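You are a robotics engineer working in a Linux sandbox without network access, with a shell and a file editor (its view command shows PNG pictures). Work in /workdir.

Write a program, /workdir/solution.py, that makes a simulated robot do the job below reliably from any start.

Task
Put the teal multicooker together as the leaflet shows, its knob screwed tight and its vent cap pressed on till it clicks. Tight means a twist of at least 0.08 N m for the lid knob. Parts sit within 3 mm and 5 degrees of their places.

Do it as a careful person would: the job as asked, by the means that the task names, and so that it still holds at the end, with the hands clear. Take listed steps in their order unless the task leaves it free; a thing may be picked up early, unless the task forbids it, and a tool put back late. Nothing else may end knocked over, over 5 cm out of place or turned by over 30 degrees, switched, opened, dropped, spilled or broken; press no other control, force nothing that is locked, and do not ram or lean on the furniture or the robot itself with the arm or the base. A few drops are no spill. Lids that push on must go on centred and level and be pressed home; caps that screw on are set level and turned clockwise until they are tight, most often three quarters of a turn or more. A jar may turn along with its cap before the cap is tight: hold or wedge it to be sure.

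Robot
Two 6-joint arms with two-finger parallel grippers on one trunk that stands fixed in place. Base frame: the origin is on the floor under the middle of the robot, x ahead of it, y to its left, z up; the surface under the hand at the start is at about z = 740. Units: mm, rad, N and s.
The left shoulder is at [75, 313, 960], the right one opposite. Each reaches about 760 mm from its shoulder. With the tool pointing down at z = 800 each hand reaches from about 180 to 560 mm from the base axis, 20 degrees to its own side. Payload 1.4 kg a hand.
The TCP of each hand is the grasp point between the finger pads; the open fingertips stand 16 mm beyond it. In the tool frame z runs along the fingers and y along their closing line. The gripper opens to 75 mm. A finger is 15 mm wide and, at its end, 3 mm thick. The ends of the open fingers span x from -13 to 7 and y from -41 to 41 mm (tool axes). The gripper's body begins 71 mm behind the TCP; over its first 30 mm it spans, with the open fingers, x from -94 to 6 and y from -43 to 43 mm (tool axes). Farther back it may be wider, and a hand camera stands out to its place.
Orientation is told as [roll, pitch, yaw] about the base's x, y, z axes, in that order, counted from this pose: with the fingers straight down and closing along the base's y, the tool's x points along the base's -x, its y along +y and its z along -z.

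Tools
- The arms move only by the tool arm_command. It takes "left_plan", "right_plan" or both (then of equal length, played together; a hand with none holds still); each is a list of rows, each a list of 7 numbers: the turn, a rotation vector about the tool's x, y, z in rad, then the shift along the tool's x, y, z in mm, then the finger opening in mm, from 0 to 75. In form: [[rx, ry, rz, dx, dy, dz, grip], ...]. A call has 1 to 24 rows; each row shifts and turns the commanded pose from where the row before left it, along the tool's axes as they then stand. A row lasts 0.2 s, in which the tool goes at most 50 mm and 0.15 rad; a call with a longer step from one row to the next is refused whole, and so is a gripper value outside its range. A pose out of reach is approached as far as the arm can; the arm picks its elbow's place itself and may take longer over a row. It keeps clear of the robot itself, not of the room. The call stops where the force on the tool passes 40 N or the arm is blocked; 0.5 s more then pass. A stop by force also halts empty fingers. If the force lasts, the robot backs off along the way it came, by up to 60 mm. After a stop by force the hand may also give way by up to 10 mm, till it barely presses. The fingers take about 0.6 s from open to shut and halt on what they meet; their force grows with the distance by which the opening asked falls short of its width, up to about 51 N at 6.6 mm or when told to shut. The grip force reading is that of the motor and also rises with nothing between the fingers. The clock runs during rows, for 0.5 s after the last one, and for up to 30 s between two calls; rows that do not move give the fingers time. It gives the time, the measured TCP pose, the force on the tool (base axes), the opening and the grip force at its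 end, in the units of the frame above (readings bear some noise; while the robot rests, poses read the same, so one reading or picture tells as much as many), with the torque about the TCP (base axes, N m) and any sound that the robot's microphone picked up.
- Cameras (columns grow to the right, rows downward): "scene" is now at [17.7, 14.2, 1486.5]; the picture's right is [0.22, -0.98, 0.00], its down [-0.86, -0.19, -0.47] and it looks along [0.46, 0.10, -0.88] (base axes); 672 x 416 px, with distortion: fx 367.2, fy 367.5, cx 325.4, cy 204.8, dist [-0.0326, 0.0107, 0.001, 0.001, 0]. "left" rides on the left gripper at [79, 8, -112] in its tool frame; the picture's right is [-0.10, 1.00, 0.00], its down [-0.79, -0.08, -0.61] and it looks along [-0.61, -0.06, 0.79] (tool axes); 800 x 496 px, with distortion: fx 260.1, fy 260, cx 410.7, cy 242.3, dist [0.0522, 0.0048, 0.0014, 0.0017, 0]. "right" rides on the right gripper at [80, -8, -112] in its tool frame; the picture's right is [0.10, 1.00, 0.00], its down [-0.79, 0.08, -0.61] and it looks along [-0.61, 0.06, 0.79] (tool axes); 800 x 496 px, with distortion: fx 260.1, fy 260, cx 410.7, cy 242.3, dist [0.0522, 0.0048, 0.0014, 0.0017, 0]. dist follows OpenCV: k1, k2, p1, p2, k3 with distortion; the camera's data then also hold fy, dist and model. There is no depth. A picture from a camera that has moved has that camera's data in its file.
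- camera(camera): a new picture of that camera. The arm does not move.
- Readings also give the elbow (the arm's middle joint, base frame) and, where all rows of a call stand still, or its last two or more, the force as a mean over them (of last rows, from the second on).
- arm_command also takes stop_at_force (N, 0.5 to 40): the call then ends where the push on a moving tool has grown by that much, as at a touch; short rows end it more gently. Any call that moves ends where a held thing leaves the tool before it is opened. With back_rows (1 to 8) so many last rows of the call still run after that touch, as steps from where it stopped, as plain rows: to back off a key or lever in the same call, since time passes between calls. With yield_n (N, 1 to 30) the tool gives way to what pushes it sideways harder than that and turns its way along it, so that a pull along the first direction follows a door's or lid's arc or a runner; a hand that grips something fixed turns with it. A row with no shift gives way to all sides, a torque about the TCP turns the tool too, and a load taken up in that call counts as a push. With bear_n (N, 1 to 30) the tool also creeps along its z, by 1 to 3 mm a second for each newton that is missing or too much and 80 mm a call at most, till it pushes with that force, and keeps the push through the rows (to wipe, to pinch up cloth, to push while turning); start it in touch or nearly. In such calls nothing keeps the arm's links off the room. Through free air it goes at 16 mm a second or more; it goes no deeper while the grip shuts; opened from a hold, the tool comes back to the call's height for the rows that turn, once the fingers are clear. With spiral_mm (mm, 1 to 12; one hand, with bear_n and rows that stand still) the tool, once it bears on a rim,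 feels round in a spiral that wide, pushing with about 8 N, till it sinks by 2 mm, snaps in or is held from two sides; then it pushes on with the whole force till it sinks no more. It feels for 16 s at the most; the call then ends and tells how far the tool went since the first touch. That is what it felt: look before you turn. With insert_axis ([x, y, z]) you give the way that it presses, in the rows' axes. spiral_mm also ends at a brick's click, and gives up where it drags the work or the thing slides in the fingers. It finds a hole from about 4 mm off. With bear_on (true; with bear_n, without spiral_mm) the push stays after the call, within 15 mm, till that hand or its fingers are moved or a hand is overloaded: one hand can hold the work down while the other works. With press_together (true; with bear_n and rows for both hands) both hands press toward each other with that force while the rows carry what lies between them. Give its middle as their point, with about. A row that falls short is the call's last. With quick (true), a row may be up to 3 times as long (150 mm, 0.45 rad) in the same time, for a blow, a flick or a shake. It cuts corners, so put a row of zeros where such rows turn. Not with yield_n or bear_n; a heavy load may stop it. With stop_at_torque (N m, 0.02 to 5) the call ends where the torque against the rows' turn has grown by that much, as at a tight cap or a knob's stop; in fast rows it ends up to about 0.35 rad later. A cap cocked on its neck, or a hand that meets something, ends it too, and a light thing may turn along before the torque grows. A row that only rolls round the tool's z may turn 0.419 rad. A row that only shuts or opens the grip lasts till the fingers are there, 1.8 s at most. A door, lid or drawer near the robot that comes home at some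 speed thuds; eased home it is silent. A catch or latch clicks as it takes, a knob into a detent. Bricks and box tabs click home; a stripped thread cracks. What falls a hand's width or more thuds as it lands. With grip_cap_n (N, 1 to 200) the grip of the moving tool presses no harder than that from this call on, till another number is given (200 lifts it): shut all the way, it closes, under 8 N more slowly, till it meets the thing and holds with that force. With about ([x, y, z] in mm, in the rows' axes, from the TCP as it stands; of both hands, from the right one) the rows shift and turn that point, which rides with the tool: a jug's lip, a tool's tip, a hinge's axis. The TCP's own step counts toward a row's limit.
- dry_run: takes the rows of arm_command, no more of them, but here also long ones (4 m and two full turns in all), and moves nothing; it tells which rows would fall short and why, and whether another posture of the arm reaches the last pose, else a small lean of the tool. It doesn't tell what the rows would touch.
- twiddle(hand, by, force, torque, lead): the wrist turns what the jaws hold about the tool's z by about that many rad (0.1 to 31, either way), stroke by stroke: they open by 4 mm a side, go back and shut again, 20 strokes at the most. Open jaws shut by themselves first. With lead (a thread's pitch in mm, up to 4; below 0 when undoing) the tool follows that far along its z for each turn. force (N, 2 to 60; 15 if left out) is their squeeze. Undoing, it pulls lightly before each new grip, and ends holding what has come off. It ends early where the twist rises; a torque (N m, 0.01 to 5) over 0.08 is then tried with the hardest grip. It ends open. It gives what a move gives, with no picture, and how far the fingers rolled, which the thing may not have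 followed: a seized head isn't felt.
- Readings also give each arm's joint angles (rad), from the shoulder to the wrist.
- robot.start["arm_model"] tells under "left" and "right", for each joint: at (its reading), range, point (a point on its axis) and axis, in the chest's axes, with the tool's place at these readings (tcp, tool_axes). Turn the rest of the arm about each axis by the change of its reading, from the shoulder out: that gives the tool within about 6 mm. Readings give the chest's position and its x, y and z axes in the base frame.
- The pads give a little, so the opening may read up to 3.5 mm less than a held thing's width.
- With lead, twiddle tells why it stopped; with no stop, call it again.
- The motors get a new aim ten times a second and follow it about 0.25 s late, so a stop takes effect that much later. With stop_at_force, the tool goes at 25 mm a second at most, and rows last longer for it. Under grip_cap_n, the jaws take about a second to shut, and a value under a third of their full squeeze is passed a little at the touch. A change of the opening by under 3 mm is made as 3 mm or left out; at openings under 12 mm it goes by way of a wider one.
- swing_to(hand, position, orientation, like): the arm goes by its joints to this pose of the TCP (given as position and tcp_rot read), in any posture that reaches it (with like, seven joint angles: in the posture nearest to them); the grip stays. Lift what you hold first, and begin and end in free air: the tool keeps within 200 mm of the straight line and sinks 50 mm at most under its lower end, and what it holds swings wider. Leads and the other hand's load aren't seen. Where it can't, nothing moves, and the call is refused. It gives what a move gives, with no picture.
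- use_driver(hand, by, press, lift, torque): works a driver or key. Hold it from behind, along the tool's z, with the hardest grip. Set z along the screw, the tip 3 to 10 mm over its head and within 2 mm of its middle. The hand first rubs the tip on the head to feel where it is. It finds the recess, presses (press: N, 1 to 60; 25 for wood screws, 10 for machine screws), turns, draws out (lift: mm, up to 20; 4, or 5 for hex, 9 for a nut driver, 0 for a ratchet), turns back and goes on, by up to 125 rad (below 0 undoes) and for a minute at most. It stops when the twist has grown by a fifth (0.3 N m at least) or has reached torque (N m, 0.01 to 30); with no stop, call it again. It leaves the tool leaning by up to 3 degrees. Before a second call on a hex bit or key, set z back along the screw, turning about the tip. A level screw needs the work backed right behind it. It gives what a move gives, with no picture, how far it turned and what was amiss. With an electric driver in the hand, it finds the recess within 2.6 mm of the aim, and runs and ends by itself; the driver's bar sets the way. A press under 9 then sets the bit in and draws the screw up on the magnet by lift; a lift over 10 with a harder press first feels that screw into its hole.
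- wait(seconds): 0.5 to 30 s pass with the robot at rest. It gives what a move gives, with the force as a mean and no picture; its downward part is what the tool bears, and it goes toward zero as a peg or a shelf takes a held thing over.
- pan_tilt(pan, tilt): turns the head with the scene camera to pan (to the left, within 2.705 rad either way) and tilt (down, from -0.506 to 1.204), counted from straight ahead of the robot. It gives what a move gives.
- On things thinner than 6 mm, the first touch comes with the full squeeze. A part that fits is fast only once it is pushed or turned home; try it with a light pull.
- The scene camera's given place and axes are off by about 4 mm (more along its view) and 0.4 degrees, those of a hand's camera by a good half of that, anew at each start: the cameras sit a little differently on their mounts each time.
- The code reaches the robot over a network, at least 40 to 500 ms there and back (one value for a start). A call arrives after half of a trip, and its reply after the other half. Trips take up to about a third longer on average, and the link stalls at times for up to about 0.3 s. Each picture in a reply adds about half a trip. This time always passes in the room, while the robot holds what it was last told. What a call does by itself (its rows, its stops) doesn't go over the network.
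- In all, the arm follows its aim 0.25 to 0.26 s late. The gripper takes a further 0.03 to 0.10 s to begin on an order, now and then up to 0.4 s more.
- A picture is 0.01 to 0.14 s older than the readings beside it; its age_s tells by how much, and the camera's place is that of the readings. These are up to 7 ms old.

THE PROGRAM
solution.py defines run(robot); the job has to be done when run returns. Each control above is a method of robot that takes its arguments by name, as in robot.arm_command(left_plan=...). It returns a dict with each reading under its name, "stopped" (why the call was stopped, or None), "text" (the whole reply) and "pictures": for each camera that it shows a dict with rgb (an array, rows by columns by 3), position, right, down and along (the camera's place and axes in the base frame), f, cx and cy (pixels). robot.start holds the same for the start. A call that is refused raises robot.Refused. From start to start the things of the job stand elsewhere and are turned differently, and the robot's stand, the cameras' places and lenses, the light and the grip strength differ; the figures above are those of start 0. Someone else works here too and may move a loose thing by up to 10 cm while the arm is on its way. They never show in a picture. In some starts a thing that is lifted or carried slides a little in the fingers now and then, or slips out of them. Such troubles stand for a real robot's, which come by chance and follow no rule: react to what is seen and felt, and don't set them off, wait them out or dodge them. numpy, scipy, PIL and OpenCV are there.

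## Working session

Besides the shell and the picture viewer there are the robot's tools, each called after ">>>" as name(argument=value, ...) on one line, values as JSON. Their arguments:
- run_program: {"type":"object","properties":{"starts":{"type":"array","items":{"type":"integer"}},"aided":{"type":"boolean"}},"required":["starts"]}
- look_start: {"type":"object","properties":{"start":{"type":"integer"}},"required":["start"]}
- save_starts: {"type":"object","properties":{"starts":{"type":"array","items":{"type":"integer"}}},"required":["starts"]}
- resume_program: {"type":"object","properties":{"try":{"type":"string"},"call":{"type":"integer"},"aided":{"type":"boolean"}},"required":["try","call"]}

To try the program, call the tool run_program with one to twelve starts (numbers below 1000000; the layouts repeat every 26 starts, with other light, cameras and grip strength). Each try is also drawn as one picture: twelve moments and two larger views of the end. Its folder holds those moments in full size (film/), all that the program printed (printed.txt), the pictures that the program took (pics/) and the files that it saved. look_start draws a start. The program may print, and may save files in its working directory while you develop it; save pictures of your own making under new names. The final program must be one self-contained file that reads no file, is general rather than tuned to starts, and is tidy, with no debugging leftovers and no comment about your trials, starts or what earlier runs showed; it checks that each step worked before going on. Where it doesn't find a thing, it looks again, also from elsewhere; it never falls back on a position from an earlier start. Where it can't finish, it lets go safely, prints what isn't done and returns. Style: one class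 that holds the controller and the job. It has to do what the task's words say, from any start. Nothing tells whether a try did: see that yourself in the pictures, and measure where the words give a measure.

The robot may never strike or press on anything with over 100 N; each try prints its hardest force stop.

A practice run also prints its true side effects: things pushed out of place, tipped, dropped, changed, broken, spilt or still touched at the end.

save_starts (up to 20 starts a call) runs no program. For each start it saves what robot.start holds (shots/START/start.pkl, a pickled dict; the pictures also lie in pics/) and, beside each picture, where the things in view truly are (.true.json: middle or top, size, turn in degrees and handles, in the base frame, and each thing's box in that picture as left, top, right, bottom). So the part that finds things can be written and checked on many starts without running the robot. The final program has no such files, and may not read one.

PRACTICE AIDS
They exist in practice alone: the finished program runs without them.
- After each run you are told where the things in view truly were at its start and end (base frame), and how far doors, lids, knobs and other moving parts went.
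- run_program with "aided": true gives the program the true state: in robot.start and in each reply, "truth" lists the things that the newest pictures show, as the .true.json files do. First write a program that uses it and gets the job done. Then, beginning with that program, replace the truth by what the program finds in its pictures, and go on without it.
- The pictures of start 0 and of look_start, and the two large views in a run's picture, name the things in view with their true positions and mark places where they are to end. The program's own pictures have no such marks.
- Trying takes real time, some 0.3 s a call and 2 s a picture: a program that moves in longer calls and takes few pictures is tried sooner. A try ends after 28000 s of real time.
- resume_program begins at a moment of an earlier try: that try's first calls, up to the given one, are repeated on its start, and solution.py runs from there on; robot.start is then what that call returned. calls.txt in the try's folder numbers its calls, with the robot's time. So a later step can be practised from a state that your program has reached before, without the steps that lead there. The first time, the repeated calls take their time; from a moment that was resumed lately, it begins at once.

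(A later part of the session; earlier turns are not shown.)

```bash
cd /workdir && cat src/b_see.py
```

```text
Setback = RuntimeError


class Assembler:
    """The controller and the job."""

    def __init__(self, robot):
        self.robot = robot
        self.random = np.random.default_rng(0)
        self.bounds = None
        self.gains = {}
        self.heard = ""
        self.searched = False
        self.lid_play = 1.8
        self.arms = {hand: self.make_arm(hand, robot.start) for hand in HANDS}
        self.parts = {name: self.make_part(name, 54 + 6 * i + np.arange(6)) for i, name in enumerate(SHAPES)}
        self.start_filter()

    def make_part(self, name, rows):
        """pose is None while the part is lost or merged into the lid; aimed tells whether its turn is sure."""
        return SimpleNamespace(
            name=name, rows=rows, shape=SHAPES[name], grips=GRIPS[name], period=PERIODS.get(name, 0.0), pose=None,
            holder=None, aimed=False, seated=False, merged=False, proud=0.0, failures=np.zeros(len(self.TILTS)))

    # ------------------------------------------------------------ the arms

    def make_arm(self, hand, start):
        """The arm's dimensions from its model: a turning base, three joints in one plane and a wrist."""
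        model, joints = start["arm_model"][hand], [0, 1, 3, 4, 5, 6]
        at, limits, points, axes = (np.array(model[key], float)[joints] for key in ("at", "range", "point", "axis"))
        points = points + start["chest position"]
        tool = frame(np.add(model["tcp"], start["chest position"]),
                     Rotation.from_matrix(np.transpose(model["tool_axes"])).as_matrix())
        heading = np.arctan2(-axes[1, 0], axes[1, 1])
        plane = upright(points[0], heading)
        flat = carry(invert(plane), points)
        along = (points[5] - points[4]) @ axes[4]
        wrist = points[4] + along * axes[4]
        links = np.diff(np.vstack([flat[1:4], carry(invert(plane), [wrist])]), axis=0)
        arm = SimpleNamespace(
            hand=hand, rows=24 * HANDS.index(hand) + np.arange(24), base=points[0], shoulder=flat[1] * [1, 0, 1],
            lengths=norm(links), wrist=carry(invert(tool), [wrist])[0], signs=np.ones(6), zeros=np.zeros(6),
            limits=limits, held=None, opening=40.0, bias=np.zeros(6), push=0.0)
        arm.signs[[0, 4, 5]] = np.sign([axes[0, 2], axes[4] @ plane[:3, 0], axes[5] @ tool[:3, 2]])
        arm.zeros = at - self.joints_for(arm, tool)
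        self.take_readings(arm, start)
        arm.aim = arm.joints
        arm.mount = invert(arm.read) @ self.given_pose(start["pictures"][hand])
        return arm

    @staticmethod
    def links_at(arm, joints):
        """The frames at base, shoulder, elbow, forearm's end, wrist and TCP."""
        angles = (joints - arm.zeros) * arm.signs
        steps = [arm.base, arm.shoulder, *np.outer(arm.lengths, UP)]
        poses = [np.eye(4)]
        for k, axis in enumerate((2, 1, 1, 1, 0)):
            poses.append(poses[-1] @ frame(steps[k], turn(np.multiply.outer(angles[..., k], np.eye(3)[axis]))))
        poses.append(poses[-1] @ upright((0, 0, 0), angles[..., 5]) @ frame(-arm.wrist))
        return np.stack(poses[1:], axis=-3)

    @staticmethod
    def joints_for(arm, tool):
        """The joint angles that put the TCP at a pose; NaN where it is out of reach."""
        wrist = carry(tool, [arm.wrist])[..., 0, :] - arm.base
        heading = np.arctan2(wrist[..., 1], wrist[..., 0])
        axes = turn(np.multiply.outer(-heading, UP)) @ tool[..., :3, :3]
        pitch = np.arctan2(axes[..., 0, 2], axes[..., 2, 2]) % (2 * np.pi)
        lean = -np.arcsin(np.clip(axes[..., 1, 2], -1, 1))
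        roll = np.arctan2(axes[..., 1, 0], axes[..., 1, 1])
        upper, fore, last = arm.lengths
        out = np.hypot(wrist[..., 0], wrist[..., 1]) - arm.shoulder[0] - last * np.sin(pitch)
        high = wrist[..., 2] - arm.shoulder[2] - last * np.cos(pitch)
        with np.errstate(invalid="ignore"):
            elbow = np.arccos((out ** 2 + high ** 2 - upper ** 2 - fore ** 2) / (2 * upper * fore))
        shoulder = np.arctan2(out, high) - np.arctan2(fore * np.sin(elbow), upper + fore * np.cos(elbow))
        return np.stack([heading, shoulder, elbow, pitch - shoulder - elbow, lean, roll], -1) * arm.signs + arm.zeros

    def take_readings(self, arm, reply):
        axes = Rotation.from_euler("xyz", reply[arm.hand + "_tcp_rot"]).as_matrix() @ FINGERS_DOWN
        self.set_read_pose(arm, frame(reply[arm.hand + "_position"], axes))
        arm.gap = reply[arm.hand + "_finger_gap"]

    def set_read_pose(self, arm, pose):
        joints = self.joints_for(arm, pose)
        if np.isfinite(joints).all():
            arm.joints = joints
        arm.read = pose

    # ---------------------------------------------------------- the filter
    # Rows of an arm: joint offsets, base error, camera mount error, and a wobble of the hand that is
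    # forgotten as the arm moves. Then the scene camera's error, and the error of each part's pose.

    WOBBLE = np.array([0.6, 0.6, 0.6, 0.003, 0.003, 0.003])
    ARM_ERRORS = np.r_[0.007, 0.008, 0.008, 0.05, 0.035, 0.05, 15, 15, 6, 0.005, 0.005, 0.005,
                       2.5, 2.5, 3.0, 0.004, 0.004, 0.004, WOBBLE]

    def start_filter(self):
        self.errors = np.zeros(54)
        self.cover = np.diag(np.r_[self.ARM_ERRORS, self.ARM_ERRORS, 4, 4, 7, 0.007, 0.007, 0.007,
                                   np.zeros(6 * len(self.parts))] ** 2)
        for arm in self.arms.values():
            arm.seen_at = arm.joints
            slope = self.slope_of(lambda: self.tool(arm), arm.rows)
            self.update(slope, np.diag([1 / 6.0 ** 2] * 3 + [0] * 3), np.zeros(6), np.zeros((6, 6)))

    def true_links(self, arm, joints):
        error = self.errors[arm.rows]
        links = self.base_error(arm) @ self.links_at(arm, joints + error[:6])
        links[..., 5, :, :] = links[..., 5, :, :] @ twist(error[18:])
        return links

    def base_error(self, arm):
        return frame(arm.base) @ twist(self.errors[arm.rows[6:12]]) @ frame(-arm.base)

    def tool(self, arm):
        """Where the TCP truly is."""
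        return self.true_links(arm, arm.joints)[5]

    def joints_to_reach(self, arm, tool):
        """The joint readings at which the TCP truly is at this pose."""
        error = self.errors[arm.rows]
        return self.joints_for(arm, invert(self.base_error(arm)) @ tool @ invert(twist(error[18:]))) - error[:6]

    def place_of(self, part):
        return self.tool(part.holder) @ part.pose if part.holder else part.pose

    def eye_of(self, view):
        if view.arm is None:
            return view.given @ twist(self.errors[48:54])
        return self.tool(view.arm) @ view.arm.mount @ twist(self.errors[view.arm.rows[12:18]])

    def slope_of(self, pose_now, rows):
        """How a pose changes, in its own axes, with these rows of the errors."""
        slope, back = np.zeros((6, len(self.cover))), invert(pose_now())
        for row in rows:
            self.errors[row] += 1e-4
            slope[:, row] = twist_of(back @ pose_now()) / 1e-4
            self.errors[row] -= 1e-4
        return slope

    def update(self, slope, information, pull, noise):
        shared = self.cover @ slope.T
        gain = shared @ np.linalg.inv(np.eye(6) + information @ (slope @ shared + noise))
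        change = gain @ pull
        self.cover -= gain @ information @ shared.T
        self.cover = (self.cover + self.cover.T) / 2
        self.errors += change[:54]
        for part in self.known_parts():
            part.pose = part.pose @ twist(change[part.rows])

    def known_parts(self):
        return [part for part in self.parts.values() if part.pose is not None]

    def load_of(self, part):
        """The part and all that is seated on it."""
        load = {part.name: part}
        for other in self.known_parts():
            if other.seated and not other.holder and SEATS[other.name].under in load:
                load[other.name] = other
        return list(load.values())

    def allow(self, part, spread):
        """Allows that the part, with all that is on it, has made a move of this covariance."""
        moves = np.zeros((len(self.cover), 6))
        for other in self.load_of(part):
            moves[other.rows] = adjoint(invert(other.pose) @ part.pose)
            moves[other.rows[5]] *= bool(other.period)
        self.cover += moves @ spread @ moves.T

    def loosen(self, part, shift, tilt=0.0, yaw=0.0, rise=0.0):
        self.allow(part, np.diag([shift, shift, rise, tilt, tilt, yaw * bool(part.period)]) ** 2)

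    def rest(self, part):
        """Takes it as given that the part lies level on its seat."""
        seat = SEATS[part.name]
        under = self.parts[seat.under]
        relative = invert(under.pose) @ part.pose
        wanted = upright(seat.place + part.proud * UP, yaw_of(relative))
        slope = np.zeros((6, len(self.cover)))
        slope[:, part.rows], slope[:, under.rows] = np.eye(6), -adjoint(invert(relative))
        information = np.diag([1 / 3, 1 / 3, 1 / (0.25 + seat.proud / 4), 1 / 0.003, 1 / 0.003, 0]) ** 2
        self.update(slope, information, information @ twist_of(invert(relative) @ wanted), np.zeros((6, 6)))

    def put(self, part, pose, shift, holder=None, **doubt):
        """Starts the part's estimate anew; a held part's pose is told in the tool's frame."""
        part.pose, part.holder = pose, holder
        self.cover[part.rows, :] = self.cover[:, part.rows] = 0
        self.loosen(part, shift, **doubt)

    def hand_over(self, part, holder):
        """Tells the part's pose from now on in this arm's tool frame, or with None in the base frame."""
        arm, old = holder or part.holder, part.pose

        def pose_now():
            return (invert(self.tool(arm)) if holder else self.tool(arm)) @ old

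        change = np.eye(len(self.cover))
        change[part.rows] += self.slope_of(pose_now, arm.rows)
        self.cover = change @ self.cover @ change.T
        part.pose, part.holder, arm.held = pose_now(), holder, holder and part

    # -------------------------------------------------------- the pictures

    @staticmethod
    def given_pose(picture):
        axes = np.array([picture[key] for key in ("right", "down", "along")], float).T
        return frame(picture["position"], Rotation.from_matrix(axes).as_matrix())

    @staticmethod
    def pixels(view, points):
        """Pixels of points in the camera's frame; far off the picture for those that it cannot see."""
        depth = np.maximum(points[..., 2], 1e-3)
        x, y = points[..., 0] / depth, points[..., 1] / depth
        k1, k2, p1, p2 = view.dist[:4]
        square = np.minimum(x * x + y * y, 4.0)
        scale = 1 + k1 * square + k2 * square ** 2
        bent = np.stack([x * scale + 2 * p1 * x * y + p2 * (square + 2 * x * x),
                         y * scale + 2 * p2 * x * y + p1 * (square + 2 * y * y)], -1)
        return np.where(square[..., None] < 4, bent * view.focal + view.centre, -1000.0)

    @staticmethod
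    def sample(image, pixels):
        flat = pixels.reshape(len(pixels), -1, 2).astype(np.float32)
        return cv2.remap(image, flat, None, cv2.INTER_LINEAR).reshape(pixels.shape[:-1] + image.shape[2:])

    def make_view(self, camera, picture):
        view = SimpleNamespace(
            camera=camera, arm=self.arms.get(camera), given=self.given_pose(picture), dist=picture["dist"],
            focal=np.array([picture["f"], picture["fy"]]), centre=np.array([picture["cx"], picture["cy"]]))
        if view.arm:
            self.set_read_pose(view.arm, view.given @ invert(view.arm.mount))
            self.forget_wobble(view.arm)
        rgb = picture["rgb"].astype(np.float32)
        view.open = self.open_pixels(view, rgb.shape[:2])
        view.rgb = rgb * self.white_balance(view, rgb)
        view.slopes = []
        for blur in (0.7, 2.0):
            smooth = cv2.GaussianBlur(self.opponents(view.rgb), (0, 0), blur)
            view.slopes.append([cv2.Sobel(smooth, -1, *way, scale=(0.5 + 0.7 * blur) / 8) for way in ((1, 0), (0, 1))])
        return view

    @staticmethod
    def opponents(rgb):
        """Brightness, yellow against blue, and green against red."""
        mix = np.array([[1 / 3, 0.75, -1.1], [1 / 3, 0.75, 1.1], [1 / 3, -1.5, 0]], np.float32)
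        return rgb.astype(np.float32) @ mix

    @staticmethod
    def warmth(rgb):
        return (rgb[..., 0] - rgb[..., 2]) / (rgb[..., 0] + rgb[..., 2] + 30)

    def forget_wobble(self, arm):
        kept = 0.97 * np.exp(-np.abs(arm.joints - arm.seen_at).sum() / 0.5)
        rows, arm.seen_at = arm.rows[18:], arm.joints
        self.errors[rows] *= kept
        self.cover[rows, :] *= kept
        self.cover[:, rows] *= kept
        self.cover[rows, rows] += (1 - kept ** 2) * self.WOBBLE ** 2

    def open_pixels(self, view, size):
        """1 where the picture isn't covered by an arm; the camera's own fingers are left to the ray casts."""
        grid = np.stack(np.meshgrid(np.arange(1.5, size[1], 4), np.arange(1.5, size[0], 4)), -1)
        flat = cv2.undistortPoints(((grid - view.centre) / view.focal).reshape(-1, 1, 2), np.eye(3), np.array(view.dist))
        rays = np.c_[flat[:, 0], np.ones(len(flat))]
        rays = rays @ self.eye_of(view)[:3, :3].T / norm(rays)[:, None]
        eye, hidden = self.eye_of(view)[:3, 3], np.zeros(len(rays), bool)
        for arm in self.arms.values():
            if arm is view.arm:
                tool = self.tool(arm)
                hidden |= np.isfinite(first_hit(RAIL, carry(invert(tool), [eye])[0], rays @ tool[:3, :3])[0])
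            else:
                balls, radii = self.balls_of(arm, arm.joints, arm.gap)
                hidden |= (rays @ (balls - eye).T > np.sqrt(np.abs(norm(balls - eye) ** 2 - (radii + 10) ** 2))).any(1)
        mask = 1 - hidden.reshape(grid.shape[:2]).astype(np.float32)
        mask[[0, -1]] = mask[:, [0, -1]] = 0
        return cv2.resize(mask, size[::-1])

    def white_balance(self, view, rgb):
        """Gains that give the bare table its usual colour."""
        x0, y0, y1 = (self.bounds.front, self.bounds.right, self.bounds.left) if self.bounds else (320, -400, 450)
        spots = np.array(list(itertools.product(np.arange(x0 + 15, x0 + 380, 15), np.arange(y0 + 15, y1, 15), [TABLE_Z])))
        eye = self.eye_of(view)
        pixels = self.pixels(view, carry(invert(eye), spots))
        bare = (self.sample(view.open, pixels) > 0.9) & (self.cast(view, spots - eye[:3, 3])[1] == WOOD)
        colours = self.sample(rgb, pixels)[bare]
        warmth = self.warmth(colours)
        if len(colours) > 40 and np.percentile(warmth, 75) > 0.11:
            wood = colours[np.abs(warmth - np.percentile(warmth, 75)) < 0.035]
            self.gains[view.camera] = COLOURS[WOOD] / np.maximum(np.median(wood, 0), 20)
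        return self.gains.get(view.camera, np.ones(3)).astype(np.float32)

    def cast(self, view, rays, bodies=None):
        """Depth and colour of what the camera should see along rays given in the base frame."""
< truncated lines 297-324 >
...= (norm(rays) / np.maximum(norm(across), 1e-9) / view.focal[0])[:, None]
        bodies = [(other.shape, pose if other is part else self.place_of(other)) for other in self.known_parts()]
        if part.pose is None:
            bodies.append((part.shape, pose))
        fan = np.vstack([rays + step * across for step in (-1.8, -0.3, 0.3, 1.8)])
        depth, colour = (a.reshape(4, -1) for a in self.cast(view, fan, bodies))
        behind = depth[1:3] - norm(rays)
        keep = (behind.max(0) > -1.2) & (behind.min(0) < 0.6 + 2 * scale) & (colour != ROBOT).all(0)
        keep &= (colour[0] == colour[1]) & (colour[2] == colour[3])
        keep &= (behind.min(0) > -8) | (behind.max(0) > 1e3)
        keep &= (colour[1] != colour[2]) | (behind.max(0) > 4 + 4 * scale)
        return self.expect(points[keep], directions[keep], colour[1, keep], colour[2, keep])

    def expect(self, points, directions, before, after):
        """Dark or strongly coloured stuff gives an edge a known sign; elsewhere brightness may go either way."""
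        sides = np.array([before, after])
        dark = np.isin(sides, (BLACK, SHADE, ROBOT)).any(0) & (before != after)
        vivid = np.isin(sides, (TEAL, RED)).any(0) & (before != after)
        wooden = (sides == WOOD).any(0)
        change = self.opponents(COLOURS[after] - COLOURS[before])
        change[:, 0] *= np.where(dark, 1, 0.2)
        change *= ((dark | vivid | wooden) / np.maximum(norm(change), 1e-6))[:, None]
        return SimpleNamespace(points=points, directions=directions, change=change,
                               either=np.where(dark | vivid, 0, np.where(wooden, 0.4, 0.7)),
                               trust=np.where(dark | vivid | wooden, 1.0, np.where(before == after, 0.4, 0.7)))

    def projected(self, view, edges, relative):
        """The edges' pixels, their normals, and how the pixels move with a twist of the part."""
        pixels = self.pixels(view, carry(relative, edges.points))
        moves = [np.eye(3)[k] for k in range(3)] + [np.cross(np.eye(3)[k], edges.points) for k in range(3)]
        slope = np.stack([(self.pixels(view, carry(relative, edges.points + 1e-4 * move)) - pixels) / 1e-4
                          for move in moves], -1)
        along = np.einsum("nij,nj->ni", slope[..., :3], edges.directions)
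        return pixels, along[:, ::-1] * [1, -1] / np.maximum(norm(along), 1e-9)[:, None], slope

    def evidence(self, view, edges, pixels, normals, level=0):
        """How strongly the picture shows each edge at its row of pixels."""
        right, down = (self.sample(image, pixels) for image in view.slopes[level])
        nx, ny = normals.T[:, :, None, None]
        across, along = right * nx + down * ny, right * ny - down * nx
        change, either = edges.change[:, None], edges.either[:, None]
        signed = (across * change).sum(-1) - 0.5 * np.abs((along * change).sum(-1))
        return np.maximum(signed, either * np.maximum(np.abs(across[..., 0]) - 0.5 * np.abs(along[..., 0]), 0))

    def nearest_edges(self, view, edges, pixels, normals, window):
        """The distance along its normal to each edge in the picture, and how sure that is."""
        steps = np.arange(-window - 1, window + 1.01, 0.5)
        profile = self.evidence(view, edges, pixels[:, None] + steps[:, None] * normals[:, None], normals)
        inner = profile[:, 2:-2]
        peaks = (inner >= profile[:, 1:-3]) & (inner > profile[:, 3:-1])
        merit = peaks * inner / (inner + 6) * np.exp(-0.5 * (steps[2:-2] / (0.6 * window)) ** 2)
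        best, each = merit.argmax(1) + 2, np.arange(len(pixels))
        low, top, high = (profile[each, best + k] for k in (-2, 0, 2))
        offset = steps[best] + np.clip(0.5 * (low - high) / np.minimum(low - 2 * top + high, -1e-6), -0.5, 0.5)
        return offset, (merit.max(1) > 0) * top ** 2 / (top ** 2 + 2.5 ** 2)

    def rough_fit(self, view, edges, relative, cover):
        """Searches the likely twists of the part for the one that lays its edges best on the picture."""
        pixels, normals, slope = self.projected(view, edges, relative)
        values, vectors = np.linalg.eigh(cover)
        root = vectors * np.sqrt(np.maximum(values, 0))
        spread = np.sqrt(np.square(np.einsum("ni,nij->nj", normals, slope) @ root).sum(1).mean())
        if spread < 1.0:
            return np.zeros(6)
        some = self.random.permutation(len(pixels))[:110]
        edges = SimpleNamespace(**{key: value[some] for key, value in vars(edges).items()})
        draws = 1.3 * self.random.standard_normal((int(np.clip(60 * spread ** 2, 300, 5000)), 6))
        for level, width in ((1, 3.0), (1, 1.5), (0, 0.8), (0, 0)):
            tried = pixels[some, None] + np.einsum("nij,kj->nki", slope[some] @ root, draws)
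            strength = self.evidence(view, edges, tried, normals[some], level)
            merit = edges.trust @ (strength / (strength + 4)) / edges.trust.sum() - 0.004 * np.square(draws).sum(1)
            best = draws[np.argsort(-merit)[:8]]
            draws = np.vstack([best, np.repeat(best, 40, 0) + self.random.standard_normal((320, 6)) * min(width / spread, 0.7)])
        return root @ best[0]

    def fine_fit(self, view, edges, relative, cover, change, windows):
        """Pulls the edges onto those of the picture: the twist, what the picture tells, and the share found."""
        for window in windows:
            pixels, normals, slope = self.projected(view, edges, relative @ twist(change))
            offset, sure = self.nearest_edges(view, edges, pixels, normals, window)
            slope = np.einsum("ni,nij->nj", normals, slope)
            wanted, miss = offset + slope @ change, offset
            for _ in range(3):
                weight = edges.trust * sure / (1 + (miss / (0.3 * window)) ** 2) ** 2 / 0.8 ** 2
                information, pull = slope.T @ (slope * weight[:, None]), slope.T @ (weight * wanted)
                change = cover @ np.linalg.solve(np.eye(6) + information @ cover, pull)
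                miss = wanted - slope @ change
        found = (edges.trust * sure * (np.abs(miss) < 1.1)).sum()
        return SimpleNamespace(change=change, information=information, pull=pull, share=found / edges.trust.sum(),
                               support=found - 0.5 * edges.trust.sum())

    FOUND = 0.55
    MODEL_NOISE = np.diag([0.3, 0.3, 0.3, 0.003, 0.003, 0.004]) ** 2

    def model_noise(self, view, part, pose):
        """How far a fit may be off however well the edges agree: more from afar, and in a small part's distance."""
        sight = carry(invert(pose), [self.eye_of(view)[:3, 3]])[0] - part.shape.middle
        distance = np.r_[sight, 0, 0, 0] * 0.25 / part.shape.size
        return self.MODEL_NOISE * max(1.0, norm(sight) / 180) ** 2 + np.outer(distance, distance)

    def slope_in_view(self, view, part):
        """How the part's pose as the camera sees it changes with the filter's rows."""
        rows = view.arm.rows if view.arm else np.arange(48, 54)
        if part.holder is view.arm and view.arm:
            rows = rows[12:18]
        elif part.holder:
            rows = np.r_[rows, part.holder.rows]
        slope = self.slope_of(lambda: invert(self.eye_of(view)) @ self.place_of(part), rows)
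        slope[:, part.rows] = np.eye(6)
        return slope

    def fit(self, view, part, pose, cover):
        """Fits the part's edges near a pose; None where too little of it is in sight."""
        relative, edges = invert(self.eye_of(view)) @ pose, self.edges_of(view, part, pose)
        if edges.trust.sum() < 10:
            return None
        fit = SimpleNamespace(change=self.rough_fit(view, edges, relative, cover))
        wide = norm(relative[:3, 3]) < 4 * part.shape.size and np.trace(cover[:3, :3]) > 50
        for windows in ((8, 6, 4.5), (3.5, 2.5), (2, 2))[0 if wide else 1:]:
            edges = self.edges_of(view, part, pose @ twist(fit.change))
            if edges.trust.sum() < 10:
                return None
            fit = self.fine_fit(view, edges, relative, cover, fit.change, windows)
        fit.pose = pose @ twist(fit.change)
        if fit.change @ np.linalg.solve(cover, fit.change) > 45:
            fit.share = min(fit.share, 0.4)
        return fit

    def cover_in_view(self, view, part):
        slope = self.slope_in_view(view, part)
        return slope, slope @ self.cover @ slope.T + self.model_noise(view, part, self.place_of(part))

    def best_fit(self, view, part, cover, tries):
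        """The best of a few fits near the part's estimate."""
        best = self.fit(view, part, self.place_of(part), cover)
        for _ in range(tries - 1):
            if best and best.share < 0.72:
                other = self.fit(view, part, self.place_of(part), cover)
                best = other if other and other.share > best.share else best
        return best

    def measure(self, view, part, wanted=False):
        """Fits the part near its estimate and keeps a good fit; a wanted part may also have made a sudden move.

        Returns the share of its edges that were found, or None if it is out of sight.
        """
        slope, cover = self.cover_in_view(view, part)
        fit = self.best_fit(view, part, cover, 3 if wanted else 1)
        if wanted and fit and fit.share < 0.75:
            jump = 15 ** 2 * self.slack_of(part)
            far = self.best_fit(view, part, cover + jump, 2)
            if far and far.share > max(0.62, fit.share + 0.12):
                self.allow(part, jump)
                fit = far
        if fit and fit.share >= (self.FOUND if wanted else 0.65):
            self.update(slope, fit.information, fit.pull, self.model_noise(view, part, fit.pose))
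        return fit and fit.share

    def measure_yaw(self, view, part):
        """Scores every turn that the part may have, and keeps the one that the picture clearly bears out."""
        scores, yaws = self.vent_scores(view, part) if part.name == "lid" else self.outline_scores(view, part)
        yaw = yaws[scores.argmax()]
        if scores.max() > scores[np.abs(wrap(yaws - yaw, part.period)) > 25 * DEG].max(initial=0) + 1:
            self.turn_estimate(part, yaw)
            self.loosen(part, 0.5, yaw=(2 if part.shape is SHAPES["lid"] else 8) * DEG)
            view.shares[part.name] = self.measure(view, part, wanted=True)
            part.aimed = (view.shares[part.name] or 0) >= self.FOUND

    def turn_estimate(self, part, yaw):
        axes = np.kron(np.eye(2), turn(yaw * UP))
        part.pose = part.pose @ upright((0, 0, 0), yaw)
        self.cover[part.rows, :] = axes.T @ self.cover[part.rows, :]
        self.cover[:, part.rows] = self.cover[:, part.rows] @ axes

    def vent_scores(self, view, lid):
        """For each turn of the lid, how well the vent's red cap or dark mouth shows where it would be."""
        yaws, around = np.arange(360) * DEG, np.arange(8) * 45 * DEG
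        eye, places = self.eye_of(view), self.place_of(lid) @ upright((0, 0, 0), yaws)
        capped = self.parts["cap"].merged
        top, radii = (35.0, (4.0, 8.0)) if capped else (VENT_TOP, (1.2, 3.5))
        spots = [(VENT_X + out + r * np.cos(angle), r * np.sin(angle), top)
                 for out in (-1.6, -0.8, 0, 0.8, 1.6) for r in radii for angle in around]
        rgb = self.sample(view.rgb, self.pixels(view, carry(invert(eye) @ places, spots))).reshape(360, -1, 2, 8, 3)
        if capped:
            redness = (rgb[..., 0] - rgb[..., 1]) / (rgb[..., 0] + rgb[..., 1] + 30)
            return 3 * np.clip((redness - 0.15) / 0.15, 0, 1).mean((1, 2, 3)), yaws
        mouth, lip = np.moveaxis(rgb.mean(-1), 2, 0)
        contrast = np.sort((lip - mouth) / (lip + mouth + 20), -1)[..., :2].mean(-1).max(1)
        rays = carry(places, [(VENT_X, 0, VENT_TOP)])[:, 0] - eye[:3, 3]
        return contrast / 0.07 * (self.cast(view, rays)[0] > norm(rays) - 6), yaws

    def outline_scores(self, view, part):
        """For each turn of the part, how many of its edges the picture shows."""
        self.loosen(part, 2.0)
        cover = self.cover_in_view(view, part)[1]
        cover[5, :] = cover[:, 5] = 0
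        cover[5, 5] = (8 * DEG) ** 2
        pose, found = self.place_of(part), [(0.0, 0.0)]
        for yaw in np.arange(0, part.period - 1e-6, (180 if part.name == "cooker" else 15) * DEG):
            axes = np.kron(np.eye(2), turn(yaw * UP))
            fit = self.fit(view, part, pose @ upright((0, 0, 0), yaw), axes.T @ cover @ axes)
            if fit:
                found.append((fit.support / 2.5, yaw + fit.change[5]))
        return np.array(found).T

    def measure_fingers(self, view):
        """Finds how the hand camera sits on the hand from the edges of the fingers."""
        arm = view.arm
        lines = np.array([(np.array(line) + [0, arm.gap / 2, 0]) * [1, side, 1] for side in (-1, 1) for line in FINGER_EDGES])
        ways = np.repeat(lines[:, 1] - lines[:, 0], 12, 0)
        points = np.repeat(lines[:, 0], 12, 0) + np.tile(np.linspace(0, 1, 12), 4)[:, None] * ways
        finger_first = np.repeat([False, True, True, False], 12)
        edges = self.expect(points, ways / norm(ways)[:, None], *np.where([finger_first, ~finger_first], ROBOT, STEEL))
        relative = invert(self.eye_of(view)) @ self.tool(arm)
        slope = self.slope_of(lambda: invert(self.eye_of(view)) @ self.tool(arm), arm.rows[12:18])
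        cover = slope @ self.cover @ slope.T
        change = self.rough_fit(view, edges, relative, cover)
        fit = self.fine_fit(view, edges, relative, cover, change, (3, 2, 2))
        if fit.share > 0.75:
            self.update(slope, fit.information, fit.pull, 2 * self.MODEL_NOISE)
        return fit.share

    def slack_of(self, part):
        """The spread of the small moves that the part makes unnoticed: in the hand it sinks and swings."""
        if not part.holder:
            shift = 0.1 if part.seated else 0.35
            return np.diag([shift, shift, 0, 0, 0, 0.004 * bool(part.period)]) ** 2
        tool = invert(part.pose)
        pads, angle = carry(tool, [PAD])[0], 0.3 * DEG * (part.shape.size / 70) ** 1.5
        moves = [np.r_[np.cross(pads, axis), axis] * angle for axis in tool[:3, :3].T]
        moves = np.vstack([moves, np.diag([0.08, 0.08, 0.35, 0, 0, 0])]) * [1, 1, 1, 1, 1, bool(part.period)]
        return moves.T @ moves

    def measure_all(self, view, wanted=()):
        """Measures the parts in sight, the large and near ones first."""
        eye = self.eye_of(view)[:3, 3]
        sizes = {p.name: p.shape.size / norm(self.place_of(p)[:3, 3] - eye) for p in self.known_parts()}
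        shares = {}
        for name in sorted(sizes, key=sizes.get, reverse=True):
            part = self.parts[name]
            if name in wanted or not part.holder and (not view.arm or sizes[name] > 0.04):
                self.allow(part, self.slack_of(part) * (1 if part.holder or part.seated else 0.2))
                shares[name] = self.measure(view, part, name in wanted)
        return shares
```

```bash
cd /workdir && sed -n 294,326p src/b_see.py; cat src/c_find.py
```

```text
    def cast(self, view, rays, bodies=None):
        """Depth and colour of what the camera should see along rays given in the base frame."""
        eye, rays = self.eye_of(view)[:3, 3], rays / norm(rays)[:, None]
        if bodies is None:
            bodies = [(part.shape, self.place_of(part)) for part in self.known_parts()]
        if view.arm:
            bodies = bodies + [(FINGER, self.finger_pose(view.arm, side)) for side in (-1, 1)]
        depth, colour = np.full(len(rays), np.inf), np.full(len(rays), WOOD)
        for shape, pose in bodies:
            back = invert(pose)
            reach, paint = first_hit(shape, carry(back, [eye])[0], rays @ back[:3, :3].T)
            depth, colour = np.minimum(depth, reach), np.where(reach < depth, paint, colour)
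        return depth, colour

    def finger_pose(self, arm, side):
        return self.tool(arm) @ frame((0, side * arm.gap / 2, 0), np.diag([1, side, 1]))

    # ------------------------------------------------ fitting parts to edges

    def edges_of(self, view, part, pose):
        """The part's edges that the camera sees at this pose, with the change of colour to expect at each."""
        eye = self.eye_of(view)
        relative = invert(eye) @ pose
        scale = norm(carry(relative, [part.shape.middle])[0]) / view.focal[0]
        points, directions = outline_points(part.shape, invert(relative)[:3, 3], max(3.5 * scale, 1.5))
        inside = self.sample(view.open, self.pixels(view, carry(relative, points))) > 0.9
        points, directions = points[inside], directions[inside]
        rays = carry(pose, points) - eye[:3, 3]
        across = np.cross(directions @ pose[:3, :3].T, rays)
        across *= (norm(rays) / np.maximum(norm(across), 1e-9) / view.focal[0])[:, None]
        bodies = [(other.shape, pose if other is part else self.place_of(other)) for other in self.known_parts()]
        if part.pose is None:

    # ------------------------------------------------------- finding parts

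    CELL = 2.5
    PLAN = np.stack(np.meshgrid(np.arange(100, 1000, CELL), np.arange(-800, 850, CELL), [TABLE_Z], indexing="ij"),
                    -1)[:, :, 0]

    def plan_view(self, view):
        """The picture laid on the table's plane: for each colour, from -1 (not it) to 1 (it), 0 where hidden."""
        pixels = self.pixels(view, carry(invert(self.eye_of(view)), self.PLAN))
        rgb = self.sample(cv2.GaussianBlur(view.rgb, (0, 0), 0.6), pixels)
        light, warm = rgb.mean(-1), self.warmth(rgb)
        teal = (rgb[..., 1] - rgb[..., 0]) / (rgb[..., 1] + rgb[..., 0] + 30)

        def above(value, level, width):
            return np.clip((value - level) / width, -1, 1)

        plain = np.minimum(above(-warm, -0.185, 0.04), above(-teal, -0.08, 0.04))
        maps = {WOOD: np.minimum.reduce([above(warm, 0.185, 0.04), above(teal, -0.25, 0.05), above(light, 60, 20)]),
                TEAL: above(teal, 0.06, 0.06), RED: above(-teal, 0.25, 0.1),
                BLACK: np.minimum(above(-light, -85, 25), above(-np.abs(teal), -0.2, 0.05)),
                WHITE: np.minimum(plain, above(light, 85, 25)), STEEL: np.minimum(plain, above(light, 85, 25)),
                GREY: np.minimum.reduce([plain, above(light, 40, 15), above(-light, -140, 30)]),
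                SHADE: np.minimum(plain, above(-light, -160, 30))}
        seen = self.sample(view.open, pixels)
        return {colour: (value * seen).astype(np.float32) for colour, value in maps.items()}

    def find_table(self, maps):
        """The table's front and side edges, where the wood ends."""
        xs, ys = self.PLAN[:, 0, 0], self.PLAN[0, :, 1]

        def edge(profile, places, sign, low, high):
            step = sign * np.convolve(profile, np.r_[np.ones(8), 0, -np.ones(8)], "same")
            return places[np.where((places > low) & (places < high), step, -np.inf).argmax()]

        wood = np.maximum(maps[WOOD], 0)
        front = edge(wood[:, np.abs(ys - 50) < 400].mean(1), xs, 1, 150, 450)
        across = wood[(xs > front) & (xs < front + 400)].mean(0)
        return SimpleNamespace(front=front, right=edge(across, ys, 1, -750, -300), left=edge(across, ys, -1, 300, 800))

    def clear_known(self, view, maps):
        """The maps without what the known parts cover, and without the background around the table."""
        seen = self.cast(view, self.PLAN.reshape(-1, 3) - self.eye_of(view)[:3, 3])[1].reshape(self.PLAN.shape[:2])
        free = cv2.erode((seen == WOOD).astype(np.float32), np.ones((3, 3)))
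        x, y, table = self.PLAN[..., 0], self.PLAN[..., 1], self.bounds
        top = (x > table.front) & (x < table.front + 430) & (y > table.right) & (y < table.left)
        return {colour: np.where(top, value, 0 if colour == WOOD else np.minimum(value, 0.3)) * free
                for colour, value in maps.items()}

    def match(self, view, maps, shape, pose, reach):
        """Slides the part's outline over the maps around a pose. Returns the best score, up to 1, and its pose."""
        eye, origin = self.eye_of(view)[:3, 3], self.PLAN[0, 0, :2]
        corners = carry(pose, shape.corners)
        if corners[:, 2].max() > eye[2] - 40:
            return -1.0, pose
        shadow = eye[:2] + (corners[:, :2] - eye[:2]) * ((eye[2] - TABLE_Z) / (eye[2] - corners[:, 2:]))
        steps, size = int(reach / self.CELL), np.array(self.PLAN.shape[:2])
        low = np.clip(((shadow.min(0) - origin) / self.CELL).astype(int) - 5, steps, size - steps)
        high = np.clip(((shadow.max(0) - origin) / self.CELL).astype(int) + 7, steps, size - steps)
        if (high - low).min() < 8:
            return -1.0, pose
        patch = self.PLAN[low[0]:high[0], low[1]:high[1]]
        rays = (patch.reshape(-1, 3) - eye) @ pose[:3, :3]
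        depth, colour = first_hit(shape, carry(invert(pose), [eye])[0], rays / norm(rays)[:, None])
        body, colour = np.isfinite(depth).reshape(patch.shape[:2]), colour.reshape(patch.shape[:2])
        if not body.any():
            return -1.0, pose
        rim = (cv2.dilate(body.astype(np.uint8), np.ones((9, 9))) > 0) & ~body
        paints = np.unique(colour[body])
        weights = {paint: body & (colour == paint) for paint in paints}
        total = sum(np.sqrt(weight.sum()) for weight in weights.values())
        weights = {paint: 0.7 * weight / np.sqrt(weight.sum()) / total for paint, weight in weights.items()}
        weights[WOOD] = 0.3 * rim / max(rim.sum(), 1)
        window = np.s_[low[0] - steps:high[0] + steps, low[1] - steps:high[1] + steps]
        scores = sum(cv2.matchTemplate(maps[paint][window], weight.astype(np.float32), cv2.TM_CCORR)
                     for paint, weight in weights.items())
        scale = self.CELL * (eye[2] - corners[:, 2].mean()) / (eye[2] - TABLE_Z)
        moves = (np.stack(np.indices(scores.shape), -1) - steps) * scale
        x, y, table = pose[0, 3] + moves[..., 0], pose[1, 3] + moves[..., 1], self.bounds
        scores[(x < table.front) | (x > table.front + 450) | (y < table.right) | (y > table.left)] = -1
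        best = np.unravel_index(scores.argmax(), scores.shape)
        return float(scores[best]), shifted(pose, (*moves[best], 0))

    def search(self, view, maps, part):
        """The poses on the table where the part may stand, the best first."""
        table, step = self.bounds, 130 if view.arm is None else 70
        cells = itertools.product(np.arange(table.front + step / 2, table.front + 460, step),
                                  np.arange(table.right + step / 2, table.left + step / 2, step), [TABLE_Z])
        rough_yaws = (0, 90 * DEG) if part.name == "paddle" else (0,)
        rough = sorted((self.match(view, maps, part.shape, upright(cell, yaw), 0.65 * step)
                        for cell in cells for yaw in rough_yaws), key=lambda found: -found[0])
        places = []
        for score, pose in rough:
            if score > max(0.05, rough[0][0] - 0.3) and all(norm(pose[:3, 3] - p) > 25 for p in places):
                places.append(pose[:3, 3])
        yaws = np.arange(0, part.period, 15 * DEG) if part.period and part.name != "lid" else [0.0]
        found = [max((self.match(view, maps, part.shape, upright(place, yaw), 15) for yaw in yaws),
                     key=lambda found: found[0]) for place in places[:3]]
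        return sorted(found, key=lambda found: -found[0])

    def find_parts(self, view):
        """Looks for the parts whose places aren't known: the large ones first, and of those the surest."""
        maps = self.plan_view(view)
        if self.bounds is None:
            self.bounds = self.find_table(maps)
        for names in (("cooker", "pot", "basket", "lid", "rack"), ("cap", "knob", "cup", "paddle")):
            missing = [part for part in self.missing() if part.name in names]
            free = self.clear_known(view, maps) if missing else None
            found = []
            for part in missing:
                cover = np.diag([5, 5, 0, 0, 0, 8 * DEG * bool(part.period)]) ** 2 + self.MODEL_NOISE
                for score, pose in self.search(view, free, part):
                    fit = score > 0.3 and self.fit(view, part, pose, cover)
                    if fit and fit.share > 0.55 and score + fit.share > 1.05:
                        found.append((score + fit.share, part, fit))
            for _, part, fit in sorted(found, key=lambda entry: -entry[0]):
                if part.pose is None and not self.overlaps(part, fit.pose):
                    self.adopt(view, part, fit)

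    def overlaps(self, part, pose):
        """Whether the part could not stand there because of a part that is known."""
        def girth(shape):
            return np.abs(shape.corners[shape.corners[:, 2] < 25, 1]).max()

        return any(norm(other.pose[:2, 3] - pose[:2, 3]) < girth(part.shape) + girth(other.shape) - 8
                   for other in self.known_parts() if not other.holder and other is not part)

    def adopt(self, view, part, fit):
        """Takes a fit of a part that stands on the table as its new estimate."""
        self.put(part, upright((*fit.pose[:2, 3], TABLE_Z), yaw_of(fit.pose)), 30.0, yaw=10 * DEG * (part.name != "lid"))
        part.aimed = not part.period
        self.update(self.slope_in_view(view, part), fit.information, fit.pull - fit.information @ fit.change,
                    self.model_noise(view, part, fit.pose))
```

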